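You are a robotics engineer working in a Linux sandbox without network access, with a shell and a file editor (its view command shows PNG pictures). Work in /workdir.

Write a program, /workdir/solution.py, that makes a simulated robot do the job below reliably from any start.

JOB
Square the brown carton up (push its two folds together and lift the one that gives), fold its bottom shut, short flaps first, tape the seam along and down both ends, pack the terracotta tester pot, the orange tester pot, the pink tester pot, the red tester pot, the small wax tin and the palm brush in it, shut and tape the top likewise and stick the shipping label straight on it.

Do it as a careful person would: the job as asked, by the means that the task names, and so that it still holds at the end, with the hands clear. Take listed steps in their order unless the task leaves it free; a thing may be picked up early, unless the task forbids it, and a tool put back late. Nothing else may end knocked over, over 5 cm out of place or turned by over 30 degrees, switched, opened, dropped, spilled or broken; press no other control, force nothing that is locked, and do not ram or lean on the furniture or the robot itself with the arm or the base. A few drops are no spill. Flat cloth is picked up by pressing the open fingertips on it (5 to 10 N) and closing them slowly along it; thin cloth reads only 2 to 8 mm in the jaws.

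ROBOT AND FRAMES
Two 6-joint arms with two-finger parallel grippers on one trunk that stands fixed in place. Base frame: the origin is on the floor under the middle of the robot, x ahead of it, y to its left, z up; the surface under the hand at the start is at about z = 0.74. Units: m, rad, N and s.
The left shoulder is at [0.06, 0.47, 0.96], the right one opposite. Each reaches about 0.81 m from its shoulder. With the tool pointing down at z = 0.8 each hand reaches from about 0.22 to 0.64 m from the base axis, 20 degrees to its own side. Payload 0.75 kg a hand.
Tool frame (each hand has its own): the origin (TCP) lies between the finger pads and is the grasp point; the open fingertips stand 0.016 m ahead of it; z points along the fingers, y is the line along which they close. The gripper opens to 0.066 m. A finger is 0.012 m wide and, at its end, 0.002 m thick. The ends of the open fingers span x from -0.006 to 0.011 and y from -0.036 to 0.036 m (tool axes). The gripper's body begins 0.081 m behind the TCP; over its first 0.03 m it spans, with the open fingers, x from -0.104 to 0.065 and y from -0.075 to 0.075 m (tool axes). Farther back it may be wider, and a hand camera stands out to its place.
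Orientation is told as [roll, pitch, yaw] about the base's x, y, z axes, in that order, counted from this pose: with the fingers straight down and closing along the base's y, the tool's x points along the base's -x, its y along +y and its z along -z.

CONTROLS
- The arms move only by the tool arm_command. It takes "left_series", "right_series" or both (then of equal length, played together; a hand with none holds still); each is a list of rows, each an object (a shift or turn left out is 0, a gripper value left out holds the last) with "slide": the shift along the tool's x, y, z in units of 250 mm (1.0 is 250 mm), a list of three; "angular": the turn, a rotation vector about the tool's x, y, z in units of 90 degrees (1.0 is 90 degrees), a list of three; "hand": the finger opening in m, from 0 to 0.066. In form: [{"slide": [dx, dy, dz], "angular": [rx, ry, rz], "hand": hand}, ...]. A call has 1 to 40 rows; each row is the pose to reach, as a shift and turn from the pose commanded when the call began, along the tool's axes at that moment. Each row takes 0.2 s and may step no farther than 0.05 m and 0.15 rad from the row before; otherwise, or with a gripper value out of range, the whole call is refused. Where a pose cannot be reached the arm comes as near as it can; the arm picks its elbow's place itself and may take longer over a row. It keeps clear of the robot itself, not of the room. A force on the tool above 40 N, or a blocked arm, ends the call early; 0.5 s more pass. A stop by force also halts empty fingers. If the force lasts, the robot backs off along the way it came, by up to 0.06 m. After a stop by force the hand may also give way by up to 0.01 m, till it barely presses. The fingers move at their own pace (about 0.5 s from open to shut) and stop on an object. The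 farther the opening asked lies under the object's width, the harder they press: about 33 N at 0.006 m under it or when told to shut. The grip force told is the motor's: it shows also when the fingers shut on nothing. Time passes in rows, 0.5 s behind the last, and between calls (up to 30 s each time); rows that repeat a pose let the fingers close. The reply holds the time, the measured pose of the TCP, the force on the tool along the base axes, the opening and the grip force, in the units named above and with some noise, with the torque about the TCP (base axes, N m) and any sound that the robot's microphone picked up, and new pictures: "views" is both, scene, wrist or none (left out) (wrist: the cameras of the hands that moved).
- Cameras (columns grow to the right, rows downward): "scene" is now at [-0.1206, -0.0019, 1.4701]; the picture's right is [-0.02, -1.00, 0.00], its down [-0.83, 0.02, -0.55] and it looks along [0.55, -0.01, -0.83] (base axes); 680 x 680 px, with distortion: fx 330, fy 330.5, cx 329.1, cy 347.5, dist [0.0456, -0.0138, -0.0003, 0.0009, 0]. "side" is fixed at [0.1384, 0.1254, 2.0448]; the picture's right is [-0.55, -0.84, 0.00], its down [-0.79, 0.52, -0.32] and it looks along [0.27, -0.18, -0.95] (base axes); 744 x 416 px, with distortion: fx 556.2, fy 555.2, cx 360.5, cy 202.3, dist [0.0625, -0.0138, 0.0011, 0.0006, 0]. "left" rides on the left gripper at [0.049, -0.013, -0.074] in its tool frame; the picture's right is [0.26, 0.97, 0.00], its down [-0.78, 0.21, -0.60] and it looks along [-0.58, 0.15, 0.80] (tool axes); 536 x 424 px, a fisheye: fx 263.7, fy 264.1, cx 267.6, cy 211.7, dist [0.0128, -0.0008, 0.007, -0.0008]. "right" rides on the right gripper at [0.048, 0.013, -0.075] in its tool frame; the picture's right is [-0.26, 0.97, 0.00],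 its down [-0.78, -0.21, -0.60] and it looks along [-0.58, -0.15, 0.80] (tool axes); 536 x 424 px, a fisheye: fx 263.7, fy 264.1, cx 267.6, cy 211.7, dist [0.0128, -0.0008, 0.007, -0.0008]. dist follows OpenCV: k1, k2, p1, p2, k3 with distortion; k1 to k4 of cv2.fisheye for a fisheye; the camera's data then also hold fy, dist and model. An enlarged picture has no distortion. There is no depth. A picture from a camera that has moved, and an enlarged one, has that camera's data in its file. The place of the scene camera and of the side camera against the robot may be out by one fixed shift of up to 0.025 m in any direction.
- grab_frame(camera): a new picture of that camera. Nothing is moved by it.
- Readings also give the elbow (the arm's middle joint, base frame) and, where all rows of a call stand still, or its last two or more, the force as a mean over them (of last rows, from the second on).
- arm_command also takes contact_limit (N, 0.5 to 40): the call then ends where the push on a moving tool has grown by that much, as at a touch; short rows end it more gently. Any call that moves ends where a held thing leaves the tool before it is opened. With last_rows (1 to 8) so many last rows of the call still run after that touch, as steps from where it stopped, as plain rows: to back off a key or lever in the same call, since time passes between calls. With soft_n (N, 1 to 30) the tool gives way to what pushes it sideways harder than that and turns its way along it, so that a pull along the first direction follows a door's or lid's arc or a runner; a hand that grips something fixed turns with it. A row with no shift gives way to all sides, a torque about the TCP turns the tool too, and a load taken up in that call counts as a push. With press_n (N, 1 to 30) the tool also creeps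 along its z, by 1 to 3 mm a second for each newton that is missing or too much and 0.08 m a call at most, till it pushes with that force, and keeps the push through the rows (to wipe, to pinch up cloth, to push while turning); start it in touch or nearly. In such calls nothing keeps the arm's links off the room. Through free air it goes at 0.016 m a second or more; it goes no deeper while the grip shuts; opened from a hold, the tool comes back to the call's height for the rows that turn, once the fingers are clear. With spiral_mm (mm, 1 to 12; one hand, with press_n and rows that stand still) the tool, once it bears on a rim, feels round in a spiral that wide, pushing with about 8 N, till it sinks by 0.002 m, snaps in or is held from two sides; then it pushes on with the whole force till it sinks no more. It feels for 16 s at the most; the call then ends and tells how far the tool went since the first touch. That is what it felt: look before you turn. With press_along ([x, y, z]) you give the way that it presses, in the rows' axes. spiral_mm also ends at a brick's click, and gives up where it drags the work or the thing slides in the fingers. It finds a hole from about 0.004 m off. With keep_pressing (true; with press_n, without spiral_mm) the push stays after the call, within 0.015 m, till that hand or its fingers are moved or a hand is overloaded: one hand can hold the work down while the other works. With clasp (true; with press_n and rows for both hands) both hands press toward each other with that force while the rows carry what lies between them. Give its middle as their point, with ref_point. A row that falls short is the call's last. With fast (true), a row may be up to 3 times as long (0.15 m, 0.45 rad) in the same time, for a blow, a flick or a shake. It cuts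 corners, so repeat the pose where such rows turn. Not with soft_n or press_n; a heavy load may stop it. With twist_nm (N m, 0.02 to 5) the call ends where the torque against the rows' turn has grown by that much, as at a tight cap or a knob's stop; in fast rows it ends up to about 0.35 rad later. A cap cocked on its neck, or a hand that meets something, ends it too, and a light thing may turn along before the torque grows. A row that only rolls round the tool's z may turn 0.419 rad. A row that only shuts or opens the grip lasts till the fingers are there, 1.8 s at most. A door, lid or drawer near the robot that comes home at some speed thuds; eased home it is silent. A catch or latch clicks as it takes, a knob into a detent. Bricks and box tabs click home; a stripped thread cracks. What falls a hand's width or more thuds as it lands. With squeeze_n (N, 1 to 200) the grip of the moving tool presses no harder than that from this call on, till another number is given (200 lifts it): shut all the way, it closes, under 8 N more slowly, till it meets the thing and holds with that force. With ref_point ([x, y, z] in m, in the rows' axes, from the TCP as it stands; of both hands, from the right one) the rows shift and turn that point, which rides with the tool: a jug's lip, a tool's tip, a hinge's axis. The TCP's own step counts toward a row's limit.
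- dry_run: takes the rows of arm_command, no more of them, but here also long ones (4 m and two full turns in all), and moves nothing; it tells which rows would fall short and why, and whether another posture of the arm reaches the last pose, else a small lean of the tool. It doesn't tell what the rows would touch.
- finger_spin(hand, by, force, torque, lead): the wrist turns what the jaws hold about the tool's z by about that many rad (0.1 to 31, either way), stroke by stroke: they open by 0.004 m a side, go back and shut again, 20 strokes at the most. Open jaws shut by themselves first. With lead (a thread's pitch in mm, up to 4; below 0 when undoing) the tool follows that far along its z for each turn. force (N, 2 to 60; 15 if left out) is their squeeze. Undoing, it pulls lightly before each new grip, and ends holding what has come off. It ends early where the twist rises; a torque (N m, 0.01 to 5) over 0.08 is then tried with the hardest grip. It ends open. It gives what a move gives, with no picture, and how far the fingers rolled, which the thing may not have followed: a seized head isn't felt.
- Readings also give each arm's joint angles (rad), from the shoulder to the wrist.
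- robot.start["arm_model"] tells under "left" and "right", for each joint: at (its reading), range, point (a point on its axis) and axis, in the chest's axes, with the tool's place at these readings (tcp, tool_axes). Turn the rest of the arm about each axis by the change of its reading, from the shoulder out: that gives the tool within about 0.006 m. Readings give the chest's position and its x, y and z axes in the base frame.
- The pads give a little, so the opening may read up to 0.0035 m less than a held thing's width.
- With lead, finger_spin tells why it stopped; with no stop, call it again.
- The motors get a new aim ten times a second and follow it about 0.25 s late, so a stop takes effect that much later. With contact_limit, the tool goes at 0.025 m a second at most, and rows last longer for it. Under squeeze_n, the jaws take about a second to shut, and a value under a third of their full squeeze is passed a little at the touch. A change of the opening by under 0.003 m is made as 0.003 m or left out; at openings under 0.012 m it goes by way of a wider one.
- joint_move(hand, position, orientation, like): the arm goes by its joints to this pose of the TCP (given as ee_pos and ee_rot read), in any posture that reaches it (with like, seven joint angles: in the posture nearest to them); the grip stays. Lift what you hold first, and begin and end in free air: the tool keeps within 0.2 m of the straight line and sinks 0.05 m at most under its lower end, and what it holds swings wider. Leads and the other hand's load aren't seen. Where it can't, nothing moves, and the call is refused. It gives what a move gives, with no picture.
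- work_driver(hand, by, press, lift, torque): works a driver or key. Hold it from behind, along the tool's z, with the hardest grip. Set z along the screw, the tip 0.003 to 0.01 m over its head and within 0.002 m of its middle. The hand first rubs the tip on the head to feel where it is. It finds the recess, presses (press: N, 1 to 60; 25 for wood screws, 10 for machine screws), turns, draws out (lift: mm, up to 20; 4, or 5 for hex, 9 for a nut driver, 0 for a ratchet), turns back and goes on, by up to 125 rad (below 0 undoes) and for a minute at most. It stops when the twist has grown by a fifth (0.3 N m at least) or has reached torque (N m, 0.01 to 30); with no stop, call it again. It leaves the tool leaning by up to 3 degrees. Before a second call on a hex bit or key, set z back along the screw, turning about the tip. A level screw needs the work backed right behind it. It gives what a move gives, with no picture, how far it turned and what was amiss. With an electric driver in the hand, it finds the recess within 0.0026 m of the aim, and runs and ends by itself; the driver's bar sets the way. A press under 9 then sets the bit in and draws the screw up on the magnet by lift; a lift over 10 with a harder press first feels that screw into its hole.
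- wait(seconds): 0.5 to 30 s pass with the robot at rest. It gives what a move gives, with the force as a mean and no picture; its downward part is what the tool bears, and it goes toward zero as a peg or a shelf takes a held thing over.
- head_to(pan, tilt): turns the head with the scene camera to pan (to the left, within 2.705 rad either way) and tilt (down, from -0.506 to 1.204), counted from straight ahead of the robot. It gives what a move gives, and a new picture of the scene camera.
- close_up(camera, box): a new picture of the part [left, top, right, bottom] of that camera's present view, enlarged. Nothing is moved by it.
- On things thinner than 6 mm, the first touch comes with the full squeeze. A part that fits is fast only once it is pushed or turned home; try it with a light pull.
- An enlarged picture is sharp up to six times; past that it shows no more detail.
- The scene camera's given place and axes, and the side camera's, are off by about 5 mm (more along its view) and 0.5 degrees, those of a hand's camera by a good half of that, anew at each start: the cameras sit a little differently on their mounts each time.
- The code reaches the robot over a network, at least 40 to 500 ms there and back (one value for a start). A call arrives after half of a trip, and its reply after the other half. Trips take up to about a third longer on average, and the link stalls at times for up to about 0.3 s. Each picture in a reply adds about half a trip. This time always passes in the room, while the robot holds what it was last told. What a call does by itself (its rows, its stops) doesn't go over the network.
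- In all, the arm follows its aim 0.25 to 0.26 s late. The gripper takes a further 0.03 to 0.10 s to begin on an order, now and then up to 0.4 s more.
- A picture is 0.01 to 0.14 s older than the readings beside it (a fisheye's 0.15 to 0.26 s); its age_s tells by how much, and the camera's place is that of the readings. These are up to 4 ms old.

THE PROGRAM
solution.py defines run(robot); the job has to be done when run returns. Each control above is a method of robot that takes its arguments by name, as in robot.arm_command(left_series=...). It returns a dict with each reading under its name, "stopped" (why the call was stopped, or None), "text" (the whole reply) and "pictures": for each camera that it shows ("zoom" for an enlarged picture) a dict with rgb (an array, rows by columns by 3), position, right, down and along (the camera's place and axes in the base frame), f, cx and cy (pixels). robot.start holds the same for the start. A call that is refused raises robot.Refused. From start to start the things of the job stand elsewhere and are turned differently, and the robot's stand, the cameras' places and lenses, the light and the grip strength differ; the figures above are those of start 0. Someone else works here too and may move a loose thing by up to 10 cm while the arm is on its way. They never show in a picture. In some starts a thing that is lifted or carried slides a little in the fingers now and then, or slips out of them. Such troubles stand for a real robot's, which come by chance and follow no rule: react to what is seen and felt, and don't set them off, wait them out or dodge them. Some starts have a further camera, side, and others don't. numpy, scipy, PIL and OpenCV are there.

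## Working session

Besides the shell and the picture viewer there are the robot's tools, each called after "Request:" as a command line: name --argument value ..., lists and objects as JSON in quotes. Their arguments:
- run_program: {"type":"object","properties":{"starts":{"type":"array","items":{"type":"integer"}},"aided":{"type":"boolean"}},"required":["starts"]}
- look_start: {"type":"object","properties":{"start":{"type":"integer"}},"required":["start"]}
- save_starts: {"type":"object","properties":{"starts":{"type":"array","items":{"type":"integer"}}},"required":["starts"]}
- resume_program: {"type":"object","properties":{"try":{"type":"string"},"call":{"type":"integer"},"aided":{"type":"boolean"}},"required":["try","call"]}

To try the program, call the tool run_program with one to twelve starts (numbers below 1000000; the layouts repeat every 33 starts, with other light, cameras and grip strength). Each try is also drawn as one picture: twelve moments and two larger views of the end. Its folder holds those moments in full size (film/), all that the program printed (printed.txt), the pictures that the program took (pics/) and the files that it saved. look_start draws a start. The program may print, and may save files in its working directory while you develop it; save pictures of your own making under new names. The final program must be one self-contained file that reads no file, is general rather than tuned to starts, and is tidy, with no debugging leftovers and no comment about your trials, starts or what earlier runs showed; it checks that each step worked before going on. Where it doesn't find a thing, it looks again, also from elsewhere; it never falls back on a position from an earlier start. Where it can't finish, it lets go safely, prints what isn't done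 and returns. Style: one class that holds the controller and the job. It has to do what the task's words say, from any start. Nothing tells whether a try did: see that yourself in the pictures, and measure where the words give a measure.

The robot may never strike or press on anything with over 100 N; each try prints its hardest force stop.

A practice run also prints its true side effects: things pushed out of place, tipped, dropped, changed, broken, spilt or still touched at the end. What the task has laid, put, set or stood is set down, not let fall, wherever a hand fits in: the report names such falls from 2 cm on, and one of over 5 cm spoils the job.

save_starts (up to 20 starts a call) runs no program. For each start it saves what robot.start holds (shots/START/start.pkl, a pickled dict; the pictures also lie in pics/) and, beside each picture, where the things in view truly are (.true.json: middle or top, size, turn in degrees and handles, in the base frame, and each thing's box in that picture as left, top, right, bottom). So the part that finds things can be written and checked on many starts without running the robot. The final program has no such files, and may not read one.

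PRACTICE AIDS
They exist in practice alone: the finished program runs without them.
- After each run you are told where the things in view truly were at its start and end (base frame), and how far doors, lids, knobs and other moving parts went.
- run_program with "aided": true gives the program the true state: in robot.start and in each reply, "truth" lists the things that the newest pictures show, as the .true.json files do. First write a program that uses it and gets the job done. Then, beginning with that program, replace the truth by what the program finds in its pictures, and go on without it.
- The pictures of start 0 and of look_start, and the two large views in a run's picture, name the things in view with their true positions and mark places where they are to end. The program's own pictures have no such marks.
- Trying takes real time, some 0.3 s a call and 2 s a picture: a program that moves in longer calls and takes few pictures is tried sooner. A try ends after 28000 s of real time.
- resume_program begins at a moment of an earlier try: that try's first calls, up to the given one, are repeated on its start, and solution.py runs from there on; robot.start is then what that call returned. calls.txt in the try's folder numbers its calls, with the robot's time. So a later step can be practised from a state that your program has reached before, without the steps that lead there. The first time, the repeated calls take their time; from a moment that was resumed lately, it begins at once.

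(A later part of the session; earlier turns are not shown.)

```bash
cd /workdir && wc -l src/*.py exp/dev.py && cat src/10_geom.py src/30_ctrl.py
```

```text
  180 src/10_geom.py
  204 src/20_see.py
  184 src/30_ctrl.py
   65 src/40_look.py
   91 src/50_square.py
   61 src/55_flaps.py
   29 src/60_tape.py
  109 exp/dev.py
  923 total
"""Makes up a flat carton, tapes it, packs it and labels it with two arms."""
import itertools

import cv2
import numpy as np
from scipy.optimize import least_squares
from scipy.spatial.transform import Rotation

X, Y, Z = np.eye(3)
HANDS = ("left", "right")
TOOL_DOWN = np.diag([-1.0, 1.0, -1.0])

# The arm: shoulder places, link lengths, joint ranges and joint stiffness (N m / rad).
SHOULDER = {"left": np.array([0.06, 0.47, 0.96]), "right": np.array([0.06, -0.47, 0.96])}
UPPER_ARM = np.array([0.0595, 0.0, 0.3])
FOREARM, WRIST_TO_TCP = 0.3, 0.1998
JOINT_RANGE = np.array([[-3.054, 3.054], [-1.815, 1.221], [0.2, 3.106],
                        [-3.054, 3.054], [-1.832, 2.199], [-3.054, 3.054]])
JOINT_STIFFNESS = np.array([60.0, 265.0, 227.0, 10.4, 37.0, 10.4])
TIP = np.array([0.0045, 0.0, 0.016])
OPEN = 0.066
EMPTY = (0.0, TIP, TIP)
JOINT_SIGN = {"left": np.array([-1, 1, 1, -1, 1, -1]), "right": np.ones(6)}
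FINGER_END = np.array([[0.0149, 0.043, -0.009], [0.009, 0.035, 0.016], [0.009, 0.0328, 0.016],
                       [-0.0002, 0.0328, 0.016], [-0.0051, 0.033, -0.009]])
HAND_CAMERA = np.array([0.049, 0.0, -0.074])
PARKED = {"left": (np.array([0.3, 0.42, 1.0]), TOOL_DOWN), "right": (np.array([0.28, -0.52, 1.0]), TOOL_DOWN)}
HEAD_PAN, HEAD_TILT = -0.2, 0.9

# The table and the carton.
TABLE = 0.74
LENGTH, WIDTH, HEIGHT, FLAP, CARD, SLOT = 0.22, 0.16, 0.102, 0.08, 0.0034, 0.0074
FLAT_TOP, SHORT_HINGE, LONG_HINGE = 0.0122, 0.1117, 0.0817
CLASP_LEAN = 40

# The tape gun, in its own axes: from the middle of its roller, x toward its nose, z up as it lies.
GUN_LEVEL, GUN_WEIGHT, ROLLER = 0.768, 3.5, 0.012
GUN_ROLL, GUN_CENTRE, GUN_GRIP = np.array([[-0.106, 0.06, 0.0], [-0.12, 0.05, 0.0], [-0.181, 0.0345, -0.018]])
TURNING_PLACE = np.array([0.38, -0.02, 0.97])


def vec(*values):
    return np.array(values, float)


def unit(v):
    return np.asarray(v, float) / np.linalg.norm(v)


def sin(degrees):
    return np.sin(np.radians(degrees))


def cos(degrees):
    return np.cos(np.radians(degrees))


def turn(axis, degrees):
    return Rotation.from_rotvec(unit(axis) * np.radians(degrees)).as_matrix()


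def rotvec(R):
    return Rotation.from_matrix(R).as_rotvec()


def heading(degrees):
    return vec(np.cos(np.radians(degrees)), np.sin(np.radians(degrees)), 0.0)


def bearing(v):
    return np.degrees(np.arctan2(v[1], v[0]))


def wrap(degrees, period=360.0):
    return (degrees + period / 2) % period - period / 2


def frame(z, y):
    """Tool axes with the fingers along z that close as nearly as possible along y."""
    z = unit(z)
    y = unit(np.asarray(y, float) - z * (z @ y))
    return np.stack([np.cross(y, z), y, z], axis=1)


def slant(toward, degrees):
    """The direction that leans from straight down toward a level direction."""
    return np.sin(np.radians(degrees)) * unit(toward) - np.cos(np.radians(degrees)) * Z


def leaning(toward, tilt, roll=0.0):
    """Tool axes that lean by tilt toward a bearing; unrolled, the hand's camera is on the lower side."""
    return frame(slant(heading(toward), tilt), heading(toward + 90)) @ turn(Z, roll)


def tipped(point, R, opening=None, push=None):
    """A waypoint that puts the middle between the fingertips at a point."""
    return point - R @ TIP, R, opening, push


def reaching(hand, point, tilt, opening=None, push=None, roll=0.0):
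    """A waypoint for the fingertips with the hand leaning in its arm's plane, so that the forearm need not roll."""
    return tipped(point, leaning(bearing(point - SHOULDER[hand]), tilt, roll), opening, push)


def about_y(a):
    return np.array([[np.cos(a), 0, np.sin(a)], [0, 1, 0], [-np.sin(a), 0, np.cos(a)]])


def about_z(a):
    return np.array([[np.cos(a), -np.sin(a), 0], [np.sin(a), np.cos(a), 0], [0, 0, 1]])


def arm_chain(hand, q):
    """Pose of the TCP, and a point on and the direction of each joint's axis."""
    upper = about_z(q[0]) @ about_y(q[1])
    fore = upper @ about_y(q[2])
    rolled = fore @ about_z(q[3])
    R = rolled @ about_y(q[4]) @ about_z(q[5])
    elbow = SHOULDER[hand] + upper @ UPPER_ARM
    wrist = elbow + FOREARM * fore[:, 2]
    points = np.array([SHOULDER[hand], SHOULDER[hand], elbow, wrist, wrist, wrist])
    axes = np.array([Z, upper[:, 1], upper[:, 1], fore[:, 2], rolled[:, 1], R[:, 2]])
    return wrist + WRIST_TO_TCP * R[:, 2], R, points, axes


def postures(hand, p, R):
    """The joint angles (elbow up, wrist bent either way) for a pose of the TCP; none beyond the reach."""
    w = p - WRIST_TO_TCP * R[:, 2] - SHOULDER[hand]
    upper, lean = np.linalg.norm(UPPER_ARM), np.arctan2(UPPER_ARM[0], UPPER_ARM[2])
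    cosine = (w @ w - upper ** 2 - FOREARM ** 2) / (2 * upper * FOREARM)
    if abs(cosine) > 1:
        return []
    bend = np.arccos(cosine)
    waist = np.arctan2(w[1], w[0])
    rise = np.arctan2(np.hypot(w[0], w[1]), w[2]) - np.arctan2(FOREARM * np.sin(bend), upper + FOREARM * cosine)
    M = (about_z(waist) @ about_y(rise + bend)).T @ R
    return [vec(waist, rise - lean, bend + lean, np.arctan2(way * M[1, 2], way * M[0, 2]),
                way * np.arccos(np.clip(M[2, 2], -1, 1)), np.arctan2(way * M[2, 1], -way * M[2, 0])) for way in (1, -1)]


def arm_joints(hand, p, R, near):
    """The joint angles for a pose that follow on from others without a jump; None beyond the reach."""
    found = [near + wrap(q - near, 2 * np.pi) for q in postures(hand, p, R)]
    return min(found, key=lambda q: np.abs(q - near).sum(), default=None)


def joint_margin(q):
    """How far (rad) the joints stay from their ends; negative beyond them."""
    if q is None:
        return -1.0
    return min(np.min(q - JOINT_RANGE[:, 0]), np.min(JOINT_RANGE[:, 1] - q), q[2] - 0.45)


def path_margin(hand, q, path):
    """The least margin of the joints, and of the wrist from being straight, along waypoints."""
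    least = 1.0
    for (p0, R0, *_), (p1, R1, *_) in zip(path[:1] + path, path):
        twist = rotvec(R0.T @ R1)
        count = int(max(np.linalg.norm(p1 - p0) / 0.04, np.linalg.norm(twist) / 0.2)) + 1
        for t in np.linspace(0, 1, count + 1)[1:]:
            q = arm_joints(hand, p0 + t * (p1 - p0), R0 @ Rotation.from_rotvec(t * twist).as_matrix(), q)
            if q is None:
                return -1.0
            least = min(least, joint_margin(q), 0.05 + abs(q[4]) / 2)
    return least


def joint_lag(hand, q, way, force, torque):
    """How far the soft joints rest from their command: sag, a load on the tool, and friction against their way."""
    p, R, points, axes = arm_chain(hand, q)

    def lever(point, pull=-Z):
        return np.einsum("ij,ij->i", np.cross(point - points, pull), axes)

    tool, wrist, elbow = lever(p), lever(points[3]), lever(points[2])
    g1, g2 = tool[1] + (wrist[1] + elbow[1]) / 2, tool[2] + wrist[2] / 2
    sag = vec(0, 22 * g1 + 0.7, 21 * g2, 85 * tool[3], 15 * tool[4] + 0.7, 0) / 1000
    friction = vec(5, 10.7 * abs(g1) + 3.1, 7 * abs(g2) + 4.7, 2.3, 3.3, 4.7) / 1000
    extra = (lever(p + R @ TIP, force) + axes @ torque) / JOINT_STIFFNESS
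    return sag + extra - way * friction

class CartonJob:
    """The controller of the two arms and the steps of the job."""

    def __init__(self, robot):
        self.robot = robot
        self.now = robot.start
        self.offsets = {hand: np.zeros(6) for hand in HANDS}
        self.mounts = {camera: np.zeros(6) for camera in HANDS + ("scene",)}
        self.aim = {hand: self.pose(hand) for hand in HANDS}
        self.sent = dict(self.aim)
        self.q = {hand: self.joints(hand) for hand in HANDS}
        self.way = {hand: np.zeros(6) for hand in HANDS}
        self.push = {hand: np.zeros(3) for hand in HANDS}
        self.trim = {hand: np.zeros(3) for hand in HANDS}
        self.carried = dict.fromkeys(HANDS, EMPTY)

    # ------------------------------------------------------------------ moving

    def call(self, name, **arguments):
        reply = getattr(self.robot, name)(**arguments)
        if "left_ee_pos" in reply:
            self.now = reply
        return reply

    def take_hold(self):
        """Commands each hand to where it is, so that the commanded pose is known."""
        for hand in HANDS:
            self.start_afresh(hand)
            self.call("joint_move", hand=hand, position=list(self.now[hand + "_ee_pos"]),
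                      orientation=list(self.now[hand + "_ee_rot"]))

    def start_afresh(self, hand):
        self.aim[hand], self.sent[hand] = self.pose(hand), self.read_pose(hand)
        self.q[hand] = self.joints(hand) + self.offsets[hand]
        self.way[hand], self.push[hand], self.trim[hand] = np.zeros(6), np.zeros(3), np.zeros(3)

    def joints(self, hand):
        return np.delete(self.now[hand + "_joint angles"], 2) * JOINT_SIGN[hand]

    def read_pose(self, hand):
        angles = self.now[hand + "_ee_rot"]
        return vec(*self.now[hand + "_ee_pos"]), Rotation.from_euler("xyz", angles).as_matrix() @ TOOL_DOWN

    def pose(self, hand):
        """Where the TCP truly is."""
        (p, R), (twist, shift) = self.read_pose(hand), misplacement(hand, self.joints(hand), self.offsets[hand])
        return twist @ p + shift, twist @ R

    def opening(self, hand):
        return self.now[hand + "_opening"]

    def held_back(self, hand, point=TIP):
        """How far a point of the tool rests from where it was sent."""
        (p, R), (aim_p, aim_R) = self.pose(hand), self.aim[hand]
        return p + R @ point - aim_p - aim_R @ point

    def rows_for(self, paths, speed, spin):
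        """Cuts the hands' waypoints (place, axes, opening, push; None keeps) into rows that are played together."""
        rows = {hand: [] for hand in paths}
        at = {hand: (*self.aim[hand], None, self.push[hand]) for hand in paths}
        for points in zip(*paths.values()):
            legs, count = {}, 1
            for hand, point in zip(paths, points):
                p, R, opening, push = (*point, None, None)[:4]
                p = at[hand][0] if p is None else np.asarray(p, float)
                R = at[hand][1] if R is None else R
                push = at[hand][3] if push is None else push + np.zeros(3)
                legs[hand] = (p - at[hand][0], rotvec(at[hand][1].T @ R), opening, push - at[hand][3])
                count = max(count, np.linalg.norm(legs[hand][0]) / min(0.2 * speed, 0.034),
                            np.linalg.norm(legs[hand][1]) / min(0.2 * spin, 0.105), np.linalg.norm(legs[hand][3]) / 2)
            count = int(np.ceil(count - 1e-6))
            for hand, (shift, twist, opening, more) in legs.items():
                p, R, _, push = at[hand]
                rows[hand] += [(p + t * shift, R @ Rotation.from_rotvec(t * twist).as_matrix(), opening, push + t * more)
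                               for t in np.linspace(0, 1, count + 1)[1:]]
                at[hand] = rows[hand][-1]
        return rows

    def led_rows(self, hand, rows):
        """The poses to command so that the lagging joints arrive at the rows."""
        q, way, led = self.q[hand], self.way[hand], []
        weight, centre, contact = self.carried[hand]
        for p, R, _, push in rows:
            nxt = arm_joints(hand, p, R, q)
            if joint_margin(nxt) < min(0.01, joint_margin(q)):
                raise RuntimeError(f"the {hand} hand can't reach {np.round(p, 3)} (joints {nxt})")
            way, q = np.clip(way + (nxt - q) / 0.002, -1, 1), nxt
            torque = np.cross(R @ (centre - TIP), -weight * Z) + np.cross(R @ (contact - TIP), -push)
            ask = q - self.offsets[hand] - joint_lag(hand, q, way, -push - weight * Z, torque)
            p, R = arm_chain(hand, ask)[:2]
            led.append((p + self.trim[hand], R, way, q))
        return led

    def play(self, rows, **options):
        """Sends the rows; False where the robot stopped short."""
        led = {hand: self.led_rows(hand, rows[hand]) for hand in rows}
        total, first = len(next(iter(rows.values()))), 0
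        while first < total:
            last = min(total, first + 40)
            for hand in rows:
                turned = [np.linalg.norm(rotvec(self.sent[hand][1].T @ R)) for _, R, *_ in led[hand][first:last]]
                last = min([last] + [first + k for k, angle in enumerate(turned) if angle > 2.8])
            series = {}
            for hand in rows:
                p0, R0 = self.sent[hand]
                series[hand + "_series"] = [
                    {"slide": (R0.T @ (p - p0) / 0.25).tolist(), "angular": (rotvec(R0.T @ R) / (np.pi / 2)).tolist(),
                     **({} if row[2] is None else {"hand": float(row[2])})}
                    for (p, R, *_), row in zip(led[hand][first:last], rows[hand][first:last])]
            reply = self.call("arm_command", **series, **options)
            if reply["stopped"] or "out of reach" in reply["text"]:
                for hand in rows:
                    self.start_afresh(hand)
                return False
            for hand in rows:
                self.aim[hand], self.push[hand] = rows[hand][last - 1][:2], rows[hand][last - 1][3]
                self.sent[hand], (self.way[hand], self.q[hand]) = led[hand][last - 1][:2], led[hand][last - 1][2:]
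            first = last
        return True

    def follow(self, paths, speed=0.15, spin=0.5, rest=0, **options):
        rows = self.rows_for(paths, speed, spin)
        return self.play({hand: series + series[-1:] * rest for hand, series in rows.items()}, **options)

    def make_up(self, *hands, most=0.02, axes=(1, 1, 1)):
        """Commands hands farther by as much as a load holds them back, until they let go of it."""
        for hand in hands:
            self.trim[hand] = np.clip(self.trim[hand] - np.clip(self.held_back(hand), -0.01, 0.01) * axes, -most, most)
        return self.follow({hand: [(None, None)] for hand in hands}, rest=1)

    def ease(self, *hands):
        for hand in hands:
            self.trim[hand] = np.zeros(3)

    def move(self, hand, p=None, R=None, opening=None, push=None, **options):
        return self.follow({hand: [(p, R, opening, push)]}, **options)

    def shift(self, hand, by, **options):
        return self.move(hand, self.aim[hand][0] + by, **options)

    def grip(self, hand, opening, **options):
        return self.move(hand, opening=opening, rest=2, **options)

    def posture_for(self, hand, path):
        """The joint angles at a path's first waypoint from which the arm follows it best, and how well."""
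        rated = [(min(path_margin(hand, q, path), 0.3) - 0.01 * np.abs(q - self.q[hand]).sum(), q)
                 for q in postures(hand, *path[0][:2])]
        return max(rated, key=lambda entry: entry[0], default=(-1.0, None))

    def best_of(self, hand, paths):
        return max(paths, key=lambda path: self.posture_for(hand, path)[0])

    def swing(self, paths, opening=None, speed=0.2):
        """Takes hands through free air to the first waypoints of their paths, evenly in their joints."""
        ends = {hand: self.posture_for(hand, path)[1] for hand, path in paths.items()}
        if any(joint_margin(q) < 0.01 for q in ends.values()):
            raise RuntimeError("a pose is out of reach")
        count = max(1, int(np.ceil(max(np.abs(q - self.q[hand]).max() for hand, q in ends.items()) / 0.08)))
        steps = {hand: [] for hand in paths}
        for hand, end in ends.items():
            for t in np.linspace(0, 1, count + 1)[1:]:
                q = self.q[hand] + t * (end - self.q[hand])
                p, R = arm_chain(hand, q)[:2]
                sunk = self.aim[hand][0][2] + t * (paths[hand][0][0][2] - self.aim[hand][0][2]) - p[2]
                for raised in postures(hand, p + max(sunk, 0) * Z, R)[:1]:
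                    q[:3] = raised[:3] if joint_margin(np.r_[raised[:3], q[3:]]) > 0.01 else q[:3]
                steps[hand].append((*arm_chain(hand, q)[:2], opening))
        done = self.follow(steps, speed=speed, spin=0.6)
        for hand, end in ends.items():
            if done and np.abs(self.joints(hand) + self.offsets[hand] - end).max() > 0.5:
                self.untwist(hand, end)
        return done

    def untwist(self, hand, q):
        """Has the arm take the posture that was meant."""
        p, R = self.sent[hand]
        self.call("joint_move", hand=hand, position=p.tolist(), like=np.insert(q * JOINT_SIGN[hand], 2, 0).tolist(),
                  orientation=Rotation.from_matrix(R @ TOOL_DOWN).as_euler("xyz").tolist())
        self.q[hand] = q

    def approach(self, paths, opening=None, **options):
        """Swings to the paths' first waypoints and follows the others."""
        return self.swing(paths, opening) and self.follow({hand: path[1:] for hand, path in paths.items()}, **options)
```

```bash
cd /workdir && cat src/50_square.py src/55_flaps.py src/60_tape.py
```

```text
    # ------------------------------------------------------------------ squaring the carton up

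    def tip_of(self, hand):
        p, R = self.pose(hand)
        return p + R @ TIP

    def open_carton(self, poke):
        """Pushes the folds together, lifts the raised one, and bends the walls past square so that they stay."""
        along = about_z(self.flat[2])[:, 0]
        fold, shove, gap = vec(*self.flat[:2], TABLE) - (LENGTH + WIDTH) / 2 * along, 0.11, 0.03

        def left(d, z, tilt=20, push=None):
            return tipped(fold + d * along + z * Z, leaning(bearing(along), tilt), 0.04, push)

        def right(d, z, tilt=25, push=None, opening=gap):
            R = leaning(bearing(-along), tilt, 90)
            return tipped(fold + d * along + z * Z + R[:, 1] * np.sign(R[2, 1]) * gap / 2, R, opening, push)

        def corner(angle, inward, down=0.0, slid=0.0, **more):
            return right(slid + LENGTH - inward + WIDTH * cos(angle), WIDTH * sin(angle) + level - 0.0056 - down, **more)

        self.swing({"left": [left(-0.012, 0.1), left(-0.01, 0), left(shove, 0, 50)],
                    "right": [right(0.392, 0.1), right(0.38, 0), right(0.33, 0.16), right(0.22, 0.12)]}, gap)
        self.follow({"left": [left(-0.012, 0.02), left(-0.01, 0.003)], "right": [right(0.39, 0.02), right(0.388, 0.004)]}, speed=0.08)
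        self.follow({"left": [left(-0.01, 0.001, push=-3 * Z)], "right": [right(0.388, 0.001, push=-3 * Z)]}, speed=0.03)
        floor = self.tip_of("left")[2] - TABLE
        level = self.tip_of("right")[2] - TABLE - abs(self.pose("right")[1][2, 1]) * gap / 2 + poke
        self.follow({"left": [left(-0.01, floor, push=0), left(-0.004, floor)],
                     "right": [right(0.388, level, push=0), right(0.381, level)]}, speed=0.03)
        self.follow({"left": [left(0.004, floor)], "right": [corner(2, 0.042)]}, speed=0.04)
        self.follow({"right": [corner(9, 0.042), corner(16, 0.03), corner(24, 0.018), corner(35, 0.008), corner(45, 0.006),
                               corner(55, 0.006, 0.002)]}, speed=0.04)
        self.follow({"left": [left(slid - 0.002, floor + 0.009, tilt) for slid, tilt in
                              ((0, 22), (0.03, 30), (0.06, 38), (0.09, 46), (shove, 50))],
                     "right": [corner(angle, 0.004, down, slid) for angle, down, slid in
                               ((56, 0.002, 0), (66, 0.004, 0.03), (76, 0.006, 0.06), (86, 0.006, 0.09), (95, 0.006, shove))]}, speed=0.05)
        self.follow({"right": [corner(100, 0.004, 0.006, shove, push=-6 * Z)]})
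        self.follow({"left": [left(shove - 0.04, 0.02, 50), left(shove - 0.16, 0.2, 20)]})
        self.follow({"right": [corner(angle, -0.003, 0.006, shove, push=-push * Z)
                               for angle, push in ((110, 5), (120, 3), (127, 2), (133, 2))]}, speed=0.05)
        self.call("wait", seconds=30)
        self.follow({"right": [corner(angle, -0.003, 0.002, shove, push=0) for angle in (125, 115, 105)]
                     + [corner(98, -0.008, -0.01, shove, opening=0.05), corner(92, -0.02, -0.06, shove, opening=0.05)]}, speed=0.05)

    # ------------------------------------------------------------------ turning the carton

    def tip_over(self, centre, along, to_centre, to_along, offset):
        """Takes the carton by its end walls and turns it a quarter, its near side upward."""
        def grip(side, roll, at, axis, angle, gap, push=0.0):
            up = turn(axis, angle + 45) @ Z
            R = frame(-side * axis * cos(CLASP_LEAN) - up * sin(CLASP_LEAN), roll * np.cross(axis, up))
            spot = at + turn(axis, angle) @ (offset[0] * np.cross(Z, axis) + offset[1] * Z)
            return tipped(spot + side * axis * (LENGTH / 2 + CARD + 0.003 + gap), R, 0.05, -side * axis * push)

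        stages = [(0.15, [(centre + 0.1 * Z, along, 0, 0.04), (centre, along, 0, 0.03)]),
                  (0.04, [(centre, along, 0, 0), (centre, along, 0, 0, 5)]),
                  (0.1, [(centre + 0.07 * Z, along, 0, 0, 5), *((TURNING_PLACE, -Y, angle, 0, 5) for angle in range(0, -91, -15)),
                         (to_centre + 0.06 * Z, to_along, -90, 0, 5)]),
                  (0.04, [(to_centre, to_along, -90, 0, 5), (to_centre, to_along, -90, 0), (to_centre, to_along, -90, 0.03)]),
                  (0.15, [(to_centre + 0.1 * Z, to_along, -90, 0.05)])]
        steps = [step for _, stage in stages for step in stage]
        paths = {hand: self.best_of(hand, [[grip(side, roll, *step) for step in steps] for roll in (1, -1)])
                 for hand, side in zip(HANDS, (-1, 1))}
        self.swing(paths, 0.05)
        for speed, stage in stages:
            self.follow({hand: [path.pop(0) for _ in stage] for hand, path in paths.items()}, speed=speed)

    def stand_up(self, centre, along, to_centre, to_along):
        """Pinches the upper wall of the lying carton from its near end and stands it with that end up."""
        def hold(roll, at, axis, angle, out=0.0, opening=None, lean=0.0):
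            R = turn(axis, angle)
            inward, top = R @ np.cross(Z, axis), R @ Z
            spot = at + top * (WIDTH + CARD) / 2 - inward * (HEIGHT / 2 - 0.01 + out) + axis * out * np.tan(np.radians(lean))
            return tipped(spot, frame(inward * cos(lean) - axis * sin(lean), roll * top), opening)

        def midway(t):
            at = centre + t * (to_centre - centre)
            return vec(at[0], at[1], TABLE + 0.17), unit(along + t * (to_along - along)), -90 * t

        stages = [(0.15, [(centre + 0.1 * Z, along, 0, 0.115), (centre, along, 0, 0.105, 0.04)]),
                  (0.08, [(centre, along, 0)]),
                  (0.1, [*(midway(t) for t in np.linspace(0, 1, 7)), (to_centre + 0.015 * Z, to_along, -90)]),
                  (0.03, [(to_centre, to_along, -90)]),
                  (0.1, [(to_centre, to_along, -90, 0.05, 0.03, 15), (to_centre, to_along, -90, 0.11, 0.03, 28)])]
        path = self.best_of("right", [[hold(roll, *step) for _, stage in stages for step in stage] for roll in (1, -1)])
        self.swing({"right": path}, 0.04)
        for number, (speed, stage) in enumerate(stages):
            self.follow({"right": [path.pop(0) for _ in stage]}, speed=speed)
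            if number in (1, 3):
                self.grip("right", 0.0 if number == 1 else 0.03)

    # ------------------------------------------------------------------ folding the flaps

    def on_box(self, along, across, up):
        """A point from the middle of the box's rim: toward its right end, toward its far side and upward."""
        return self.rim + along * self.axis + across * np.cross(Z, self.axis) + up * Z

    def on_flap(self, outward, angle, radius, aside=0.0):
        """A point on the outer face of the flap that is hinged toward outward, and the push that folds it."""
        long = abs(outward @ self.axis) < 0.5
        hinge = self.rim + (LONG_HINGE * outward if long else SHORT_HINGE * outward - 0.004 * Z)
        inward = slant(-outward, 90 - angle)
        moment = (1.4 if long else 1.0) * np.interp(angle, (0, 15, 90), (0, 0.17, 0.23))
        return hinge + radius * slant(-outward, 180 - angle) - CARD / 2 * inward + aside, moment / radius * inward

    def fold_short_flaps(self):
        """Both hands fold a flap each; the right hand's open fingers end holding both down."""
        aside = 0.02 * np.cross(Z, self.axis)

        def left(angle, up=0.0):
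            point, push = self.on_flap(-self.axis, angle, 0.068 - max(angle, 0) / 6000, aside)
            return reaching("left", point + (up + 0.003 * sin(angle)) * Z, 72 - max(angle, 0) * 0.09, 0.04, push)

        def right(angle, up=0.0):
            point, push = self.on_flap(self.axis, angle, 0.075, aside)
            R = turn(self.axis, -max(angle, 0) / 14) @ frame(slant(self.axis, max(angle, 0) / 16), -self.axis)
            return tipped(point + OPEN / 2 * R[:, 1] + up * Z, R, OPEN, push)

        self.approach({"left": [left(-20, 0.05), left(-8)], "right": [right(-8, 0.04), right(-8)]})
        self.follow({"left": [left(angle) for angle in (0, 15, 30, 45, 60, 75, 90, 96, 96)],
                     "right": [right(angle) for angle in (0, 15, 30, 45, 58, 68, 76, 85, 96)]}, speed=0.05)
        self.follow({"left": [reaching("left", self.on_box(-0.11, 0.01, 0.025), 63, push=0),
                              reaching("left", self.on_box(-0.17, -0.02, 0.06), 80, 0.03)],
                     "right": [(None, None, None, -5.5 * Z)] * 2})

    def fold_long_flaps(self):
        """The left hand turns the near flap by its corner, the right hand pushes the far one and then both shut."""
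        across, upright = np.cross(Z, self.axis), leaning(bearing(self.axis), 0)

        def left(angle, back=0.0, opening=None, push=None):
            R = turn(self.axis, -angle) @ leaning(bearing(self.axis), 80)
            point = self.on_flap(-across, angle, 0.064, -0.086 * self.axis)[0] + CARD / 2 * R[:, 1]
            return tipped(point - back * R[:, 2], R, opening, push)

        def right(angle, up=0.0):
            point, push = self.on_flap(across, angle, np.interp(angle, (0, 60, 90), (0.073, 0.066, 0.05)), -0.01 * self.axis)
            return tipped(point - OPEN / 2 * across + up * Z, upright, OPEN, push)

        self.follow({"left": [left(0, 0.05, 0.03), left(0)]}, speed=0.1)
        self.grip("left", 0.0)
        self.follow({"left": [left(angle, push=-3 * Z) for angle in (15, 30)]}, speed=0.05)
        self.follow({"left": [left(angle, push=-3 * Z) for angle in (45, 55)]}, speed=0.05)
        self.follow({"right": [(self.aim["right"][0] + 0.02 * Z + 0.008 * across, None, 0.05, 0),
                               tipped(self.on_box(0.02, 0.04, 0.1), leaning(bearing(self.axis) + 90, 0))],
                     "left": [left(60), left(65)]})
        self.follow({"right": [right(-8, 0.03), right(-8)]})
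        for angles in ((0, 15, 30), (45, 60, 68)):
            steps = [right(angle) for angle in angles]
            self.follow({"right": steps, "left": [left(65, push=-3 * Z - step[3] * [1, 1, 0] * 0.7) for step in steps]}, speed=0.05)
        self.follow({"left": [left(65, 0, 0.012, 0), left(65, 0.004), left(65, 0.06)]}, speed=0.08)
        self.follow({"right": [tipped(self.on_box(-0.01, 0, 0.002), upright, OPEN, -12 * Z)]}, speed=0.04)

    # ------------------------------------------------------------------ taping

    def hold_seam(self):
        """The left hand takes the shut flaps over from the right one."""
        self.follow({"left": [reaching("left", self.on_box(-0.15, 0, 0.04), 80, 0.05),
                              reaching("left", self.on_box(-0.13, 0, 0.04), 58, 0.05),
                              reaching("left", self.on_box(-0.085, 0, 0.012), 52, 0.05)]}, speed=0.08)
        self.follow({"left": [reaching("left", self.on_box(-0.085, 0, 0.003), 52, 0.05, -12 * Z)]}, speed=0.03)
        self.follow({"right": [(self.aim["right"][0] + 0.02 * Z + 0.01 * self.axis, None, None, 0),
                               (self.aim["right"][0] + 0.08 * Z + 0.1 * self.axis, None)]})

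    def take_gun(self):
        roller, G = self.gun
        R = G @ leaning(0, 20)
        tips = roller + G @ GUN_GRIP
        self.approach({"right": [tipped(tips + 0.14 * Z, R), tipped(tips + 0.02 * Z - 0.04 * R[:, 2], R, 0.05)]}, 0.05)
        self.follow({"right": [tipped(tips, R)]}, speed=0.06)
        self.grip("right", 0.0)
        R = leaning(0, 38)
        self.in_hand = (GUN_GRIP - R @ TIP, R)
        self.carried["right"] = (GUN_WEIGHT, R.T @ (GUN_CENTRE - self.in_hand[0]), -R.T @ self.in_hand[0])
        self.shift("right", 0.16 * Z, speed=0.08)

    def gun_at(self, along, up, lean, push=None, across=0.0):
        """A waypoint that has the roller beside the seam's line and the handle leaning toward the box's right end."""
        nose = slant(-self.axis, lean)
        G = np.stack([nose, np.cross(np.cross(self.axis, Z), nose), np.cross(self.axis, Z)], axis=1)
        return self.on_box(along, across, up) + G @ self.in_hand[0], G @ self.in_hand[1], None, push
```

```bash
cd /workdir && cat exp/dev.py b.sh l.sh && cat exp/e38.py exp/e39.py exp/e40.py
```

```text
import json, pickle, time
DRY=False
np.set_printoptions(precision=3,suppress=True,linewidth=170)
def log(*a):
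    with open('log.txt','a') as f: f.write(' '.join(str(x) for x in a)+'\n')
class Dev(CartonJob):
    SKIP=('robot','now','T','watch')
    watch=None
    def follow(s,*a,**k):
        r=super().follow(*a,**k)
        if s.watch: s.zoom(*s.watch)
        return r
    quiet=False
    def __init__(s,robot):
        s.n=0; s.T={}
        super().__init__(robot)
        if RESUME:
            d=pickle.loads(RESUME); s.__dict__.update(d); s.quiet=False
            if 'q' not in d: s.q={h:postures(h,*s.aim[h])[0] for h in HANDS}
    def dump(s):
        d={k:v for k,v in s.__dict__.items() if k not in s.SKIP}
        def strip(v):
            if isinstance(v,dict): return {k:(strip(x) if k!='rgb' else np.zeros(x.shape[:2]+(0,),np.uint8)) for k,x in v.items() if k!='smooth'}
            return v
        with open('state.pk','ab') as f: pickle.dump((s.n,pickle.dumps(strip(d))),f)
    def call(s,name,**a):
        s.dump()
        r=super().call(name,**a); s.n+=1
        if r.get('truth') is not None and r.get('pictures'): s.T={t['name'].replace('brown carton ',''):t for t in r['truth']}
        return r
    def play(s,rows,**o):
        ok=super().play(rows,**o); L=s.now
        if ok:
            with open('joints.pk','ab') as f:
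                for h in HANDS: pickle.dump((h,h in rows,arm_joints(h,*s.sent[h],s.q[h]),s.joints(h),s.way[h],L[h+'_force'],L[h+'_moment'],s.push[h]),f)
        if not s.quiet or not ok:
          for h in rows:
            p,R=s.pose(h)
            log(f"#{s.n} t={L['time_s']:.0f} {h[0]} tip={p+R@TIP} d={np.round(s.held_back(h)*1000).astype(int)} dR={np.round(np.degrees(rotvec(R@s.aim[h][1].T))).astype(int)} F={np.round(L[h+'_force']).astype(int)} o={L[h+'_opening']*1000:.1f} g={L[h+'_grasp_force']:.0f}")
        extra=[l[:110] for l in L['text'].split('\n') if not l.startswith(('time_s','left_','right_','chest','head pan','left joints','right joints','stops so'))]
        if extra: log('   ',extra)
        return ok
    def untwist(s,h,q):
        log('UNTWIST',h,q,s.joints(h)); super().untwist(h,q)
    def zoom(s,P,size):
        v=s.look_close(np.array(P,float),size); s.truth(); return v
    def truth(s):
        T=getattr(s,'T',{})
        log(f'  @{s.n}',' | '.join(f"{n} {t.get('centre',t.get('top'))} y{t.get('yaw')} t{t.get('tilt')}" for n,t in T.items() if n in('brown carton','red tape gun')),'|',
            ' '.join(f"{n[0].upper()}{n.split()[1][0]}={t['now']:.0f}" for n,t in sorted(T.items()) if 'now' in t and n.split()[0] in('left','right','front','back')))
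def tip(P,R,o=None,side=0,push=None): return (np.array(P,float)-R@(TIP+Y*side*(o or 0)/2),R,o,push)
def run(robot):
    b=Dev(robot)
    try: script(b)
    except Exception:
        import traceback; log('\n'.join(l for l in traceback.format_exc().split('\n') if 'solution.py' in l or l[:1].isalpha())[-600:])
    b.dump()
def camdown(h,t): return leaning(h,t)
def camup(h,t): return camdown(h,t)@turn(Z,180)
def flatframe(b):
    e=about_z(b.flat[2])[:,0]; n=np.cross(e,Z); L=vec(*b.flat[:2],0.74)-0.19*e
    return L,e,n,(lambda d,w,z:L+d*e+w*n+z*Z)
def trueflat(b):
    if DRY: return
    if 'brown carton' in b.T: t=b.T['brown carton']; c=vec(*t['centre'][:2],.74)
    else: t=b.T['inside']; c=vec(*t['top'][:2],.74)+0.045*heading(t['yaw']+90)
    yaw=t['yaw']
    ax=[v['axis'] for k,v in b.T.items() if k.endswith('wall')]
    if ax: yaw=yaw+wrap(bearing(ax[0])+90-yaw,180)
    b.flat=vec(*(c+.08*heading(yaw))[:2],np.radians(yaw))
def angle(b):
    for k,s in (('left wall',1),('right wall',1),('back wall',-1)):
        if k in b.T: return b.T[k]['now'] if s>0 else 180-b.T[k]['now']
def tz(b,h): return b.pose(h)[0]+b.pose(h)[1]@TIP
def truebox(b,lying,default):
    "centre and long axis of the squared tube from the truth"
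    if DRY: return default
    T=b.T; fl=[k for k in T if k.startswith(('back','front')) and k.endswith('flap')]
    e=unit(vec(*T[fl[0]]['axis'][:2],0)); e=e if e[1]<0 else -e; m=np.cross(Z,e)
    if lying:
        t=T.get('back wall'); t=t if t and t['centre'][2]>.85 else T['brown carton']
        a=angle(b); c=vec(*t['centre'][:2],.74+.0834)
        if t is T.get('back wall'): c=c-e*.08*cos(a)
        return c,e
    P=[vec(*T[k]['pivot']) for k in fl]; S=[T[k] for k in T if k.startswith(('left','right')) and k.endswith('flap')]
    top=lambda t:t['pivot'][2]>.80 and t['pivot'][2]>max(x['pivot'][2] for x in S)-.03
    return None
def dumpT(b):
    for k,t in b.T.items():
        if 'wall' in k or 'flap' in k or k in('brown carton','inside'): log('    ',k,t.get('centre',t.get('top')),t.get('pivot',''),t.get('axis',''),t.get('now',''))
def setbox(b,end='bottom'):
    "rim centre and axis of the standing box from the truth"
    if DRY: return
    T=b.T; F={k.split()[0]:t for k,t in T.items() if k.endswith(end+' flap')}
    t=F.get('front') or F.get('back'); e=unit(vec(*t['axis'][:2],0)); e=e if e@b.axis>0 else -e; m=np.cross(Z,e)
    Lg=[vec(*F[k]['pivot']) for k in('front','back') if k in F]; S=[vec(*F[k]['pivot']) for k in('left','right') if k in F]
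    est=[p-m*LONG_HINGE*np.sign((p-b.rim)@m) for p in Lg]+[p-e*SHORT_HINGE*np.sign((p-b.rim)@e)+.004*Z for p in S]
    c=np.mean(est,axis=0); log('  box',c,round(bearing(e),1),'moved',np.round((c-b.rim)@np.array([e,m,Z]).T*1000),'n',len(est)); b.rim,b.axis=c,e
def truegun(b,c=(0.515,-0.417),yaw=10):
    t=b.T.get('red tape gun')
    if t: c,yaw=t['centre'],t['yaw']
    G=turn(Z,yaw); b.gun=(vec(c[0],c[1],GUN_LEVEL)+G@vec(.1385,-.0525,0),G)
def roller(b):
    p,R=b.pose('right'); G=R@b.in_hand[1].T; r=p-G@b.in_hand[0]
    A=np.array([b.axis,np.cross(Z,b.axis),Z]); t=b.T.get('red tape gun')
    log('    roller',np.round(A@(r-b.rim)*1000),'gun centre model',r-G@vec(.1385,-.0525,0),'true',t and t['centre'],'F',np.round(A@b.now['right_force'],1),'M',np.round(A@b.now['right_moment'],2))
def inhand(b,t=37.5,z=-.021):
    R=leaning(0,t); b.in_hand=(vec(-.178,.031,z)-R@TIP,R); b.carried['right']=(GUN_WEIGHT,R.T@(GUN_CENTRE-b.in_hand[0]),-R.T@b.in_hand[0])
#!/bin/bash
# b.sh expfile [run[_startN] call]
cd /workdir
python3 - "$@" <<'P'
import sys,pickle,glob
a=sys.argv[1:]; R=None
if len(a)>1:
    r=a[1].split('_'); d=glob.glob(f'runs/{int(r[0]):03d}_'+('start'+r[1] if len(r)>1 else '*'))[0]; n=int(a[2])
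    with open(d+'/state.pk','rb') as f:
        while True:
            try: k,s=pickle.load(f)
            except EOFError: break
            if k==n: R=s
    assert R; print(d,n)
src=''.join(open(f).read() for f in sorted(glob.glob('src/[0-8]*.py')))
open('solution.py','w').write(src+f'\nRESUME={R!r}\n'+open('exp/dev.py').read()+open('exp/'+a[0]+'.py').read())
P
[ -n "$2" ] && python3 tools/dry.py
#!/bin/bash
# l.sh [width] [tail]: logs of the newest run
cd /workdir; n=$(ls runs | tail -1 | cut -c1-3)
for d in runs/${n}_*; do echo "== $d"; cut -c1-${1:-190} $d/log.txt | tail -${2:-200}; done
def script(b):
    self=b; b.ease('right'); inhand(b); b.watch=None
    b.make_up('left',axes=(1,1,0)); b.make_up('left',axes=(1,1,0))
    b.shift('right',.1*Z)
    b.watch=(vec(.42,-.25,.95),.36); g=b.gun_at; A=b.axis
    b.swing({'right':[g(.19,.02,25),g(.13,-.05,25),g(0,.02,0),g(-.05,.02,-20)]}); roller(b); setbox(b)
    b.follow({'right':[g(.14,-.05,25)]}); roller(b)
    for p in ([g(.1254,-.05,25,-2*A)],[g(.1254,-.05,25,-5*A)],[g(.1254,-.02,25,-4*A+1*Z)],[g(.1254,0,22,-4*A+Z)],
        [g(.122,.010,15,-3*A-2*Z),g(.11,.014,10,-1*A-6*Z)],[g(.07,.014,0,-A-8*Z)],[g(.02,.014,0,-A-8*Z)]):
        b.follow({'right':p},speed=.04); roller(b)
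def script(b):
    self=b; inhand(b)
    b.watch=(vec(.42,-.25,.96),.2); g=b.gun_at; A=b.axis
    def go(*p,**k): b.follow({'right':list(p)},speed=.04,**k); roller(b)
    go(g(.07,.014,25,-3*Z)); go(g(.05,.014,30,-3*Z-2*A));  go(g(.05,.035,30,0)); go(g(.04,.05,30,0)); go(g(.03,.035,30,0)); go(g(.03,.014,30,-3*Z))
    go(g(.04,.014,40,-3*Z)); go(g(.05,.014,50,-3*Z)); go(g(.06,.014,58,-3*Z)); go(g(.06,.014,66,-3*Z)); go(g(.05,.05,55,0)); go(g(.1,.09,45,0))
def script(b):
    self=b; inhand(b,37.5,-.024)
    b.watch=(vec(.37,-.10,.95),.4); g=b.gun_at; A=b.axis
    def go(*p,**k): b.follow({'right':list(p)},speed=.04,**k); roller(b)
    b.ease('left')
    b.follow({'left':[reaching('left',b.on_box(-.085,0,.03),52,.05,0),reaching('left',b.on_box(-.2,0.03,.1),45)]},speed=.05)
    b.swing({'left':[PARKED['left']]}); setbox(b)
    b.follow({'right':[g(.1,.16,40)]})
    b.swing({'right':[g(-.03,.1,-5),g(-.1,.014,0),g(-.17,-.02,0)]})
    go(g(-.04,.025,-5))
    b.watch=(vec(.35,-.07,.94),.26)
    go(g(-.04,.014,-5,-5*Z)); go(g(-.1,.014,-5,-5*Z)); go(g(-.112,.014,-5,-2*Z),g(-.13,.014,-5,0)); go(g(-.185,.014,-5))
    for be in (20,35,45,55): go(g(-.113-.072*cos(be)-.012*sin(be),.002-.072*sin(be)+.012*cos(be),-3))
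    go(g(-.18,-.02,-10),g(-.17,.06,-10))
```

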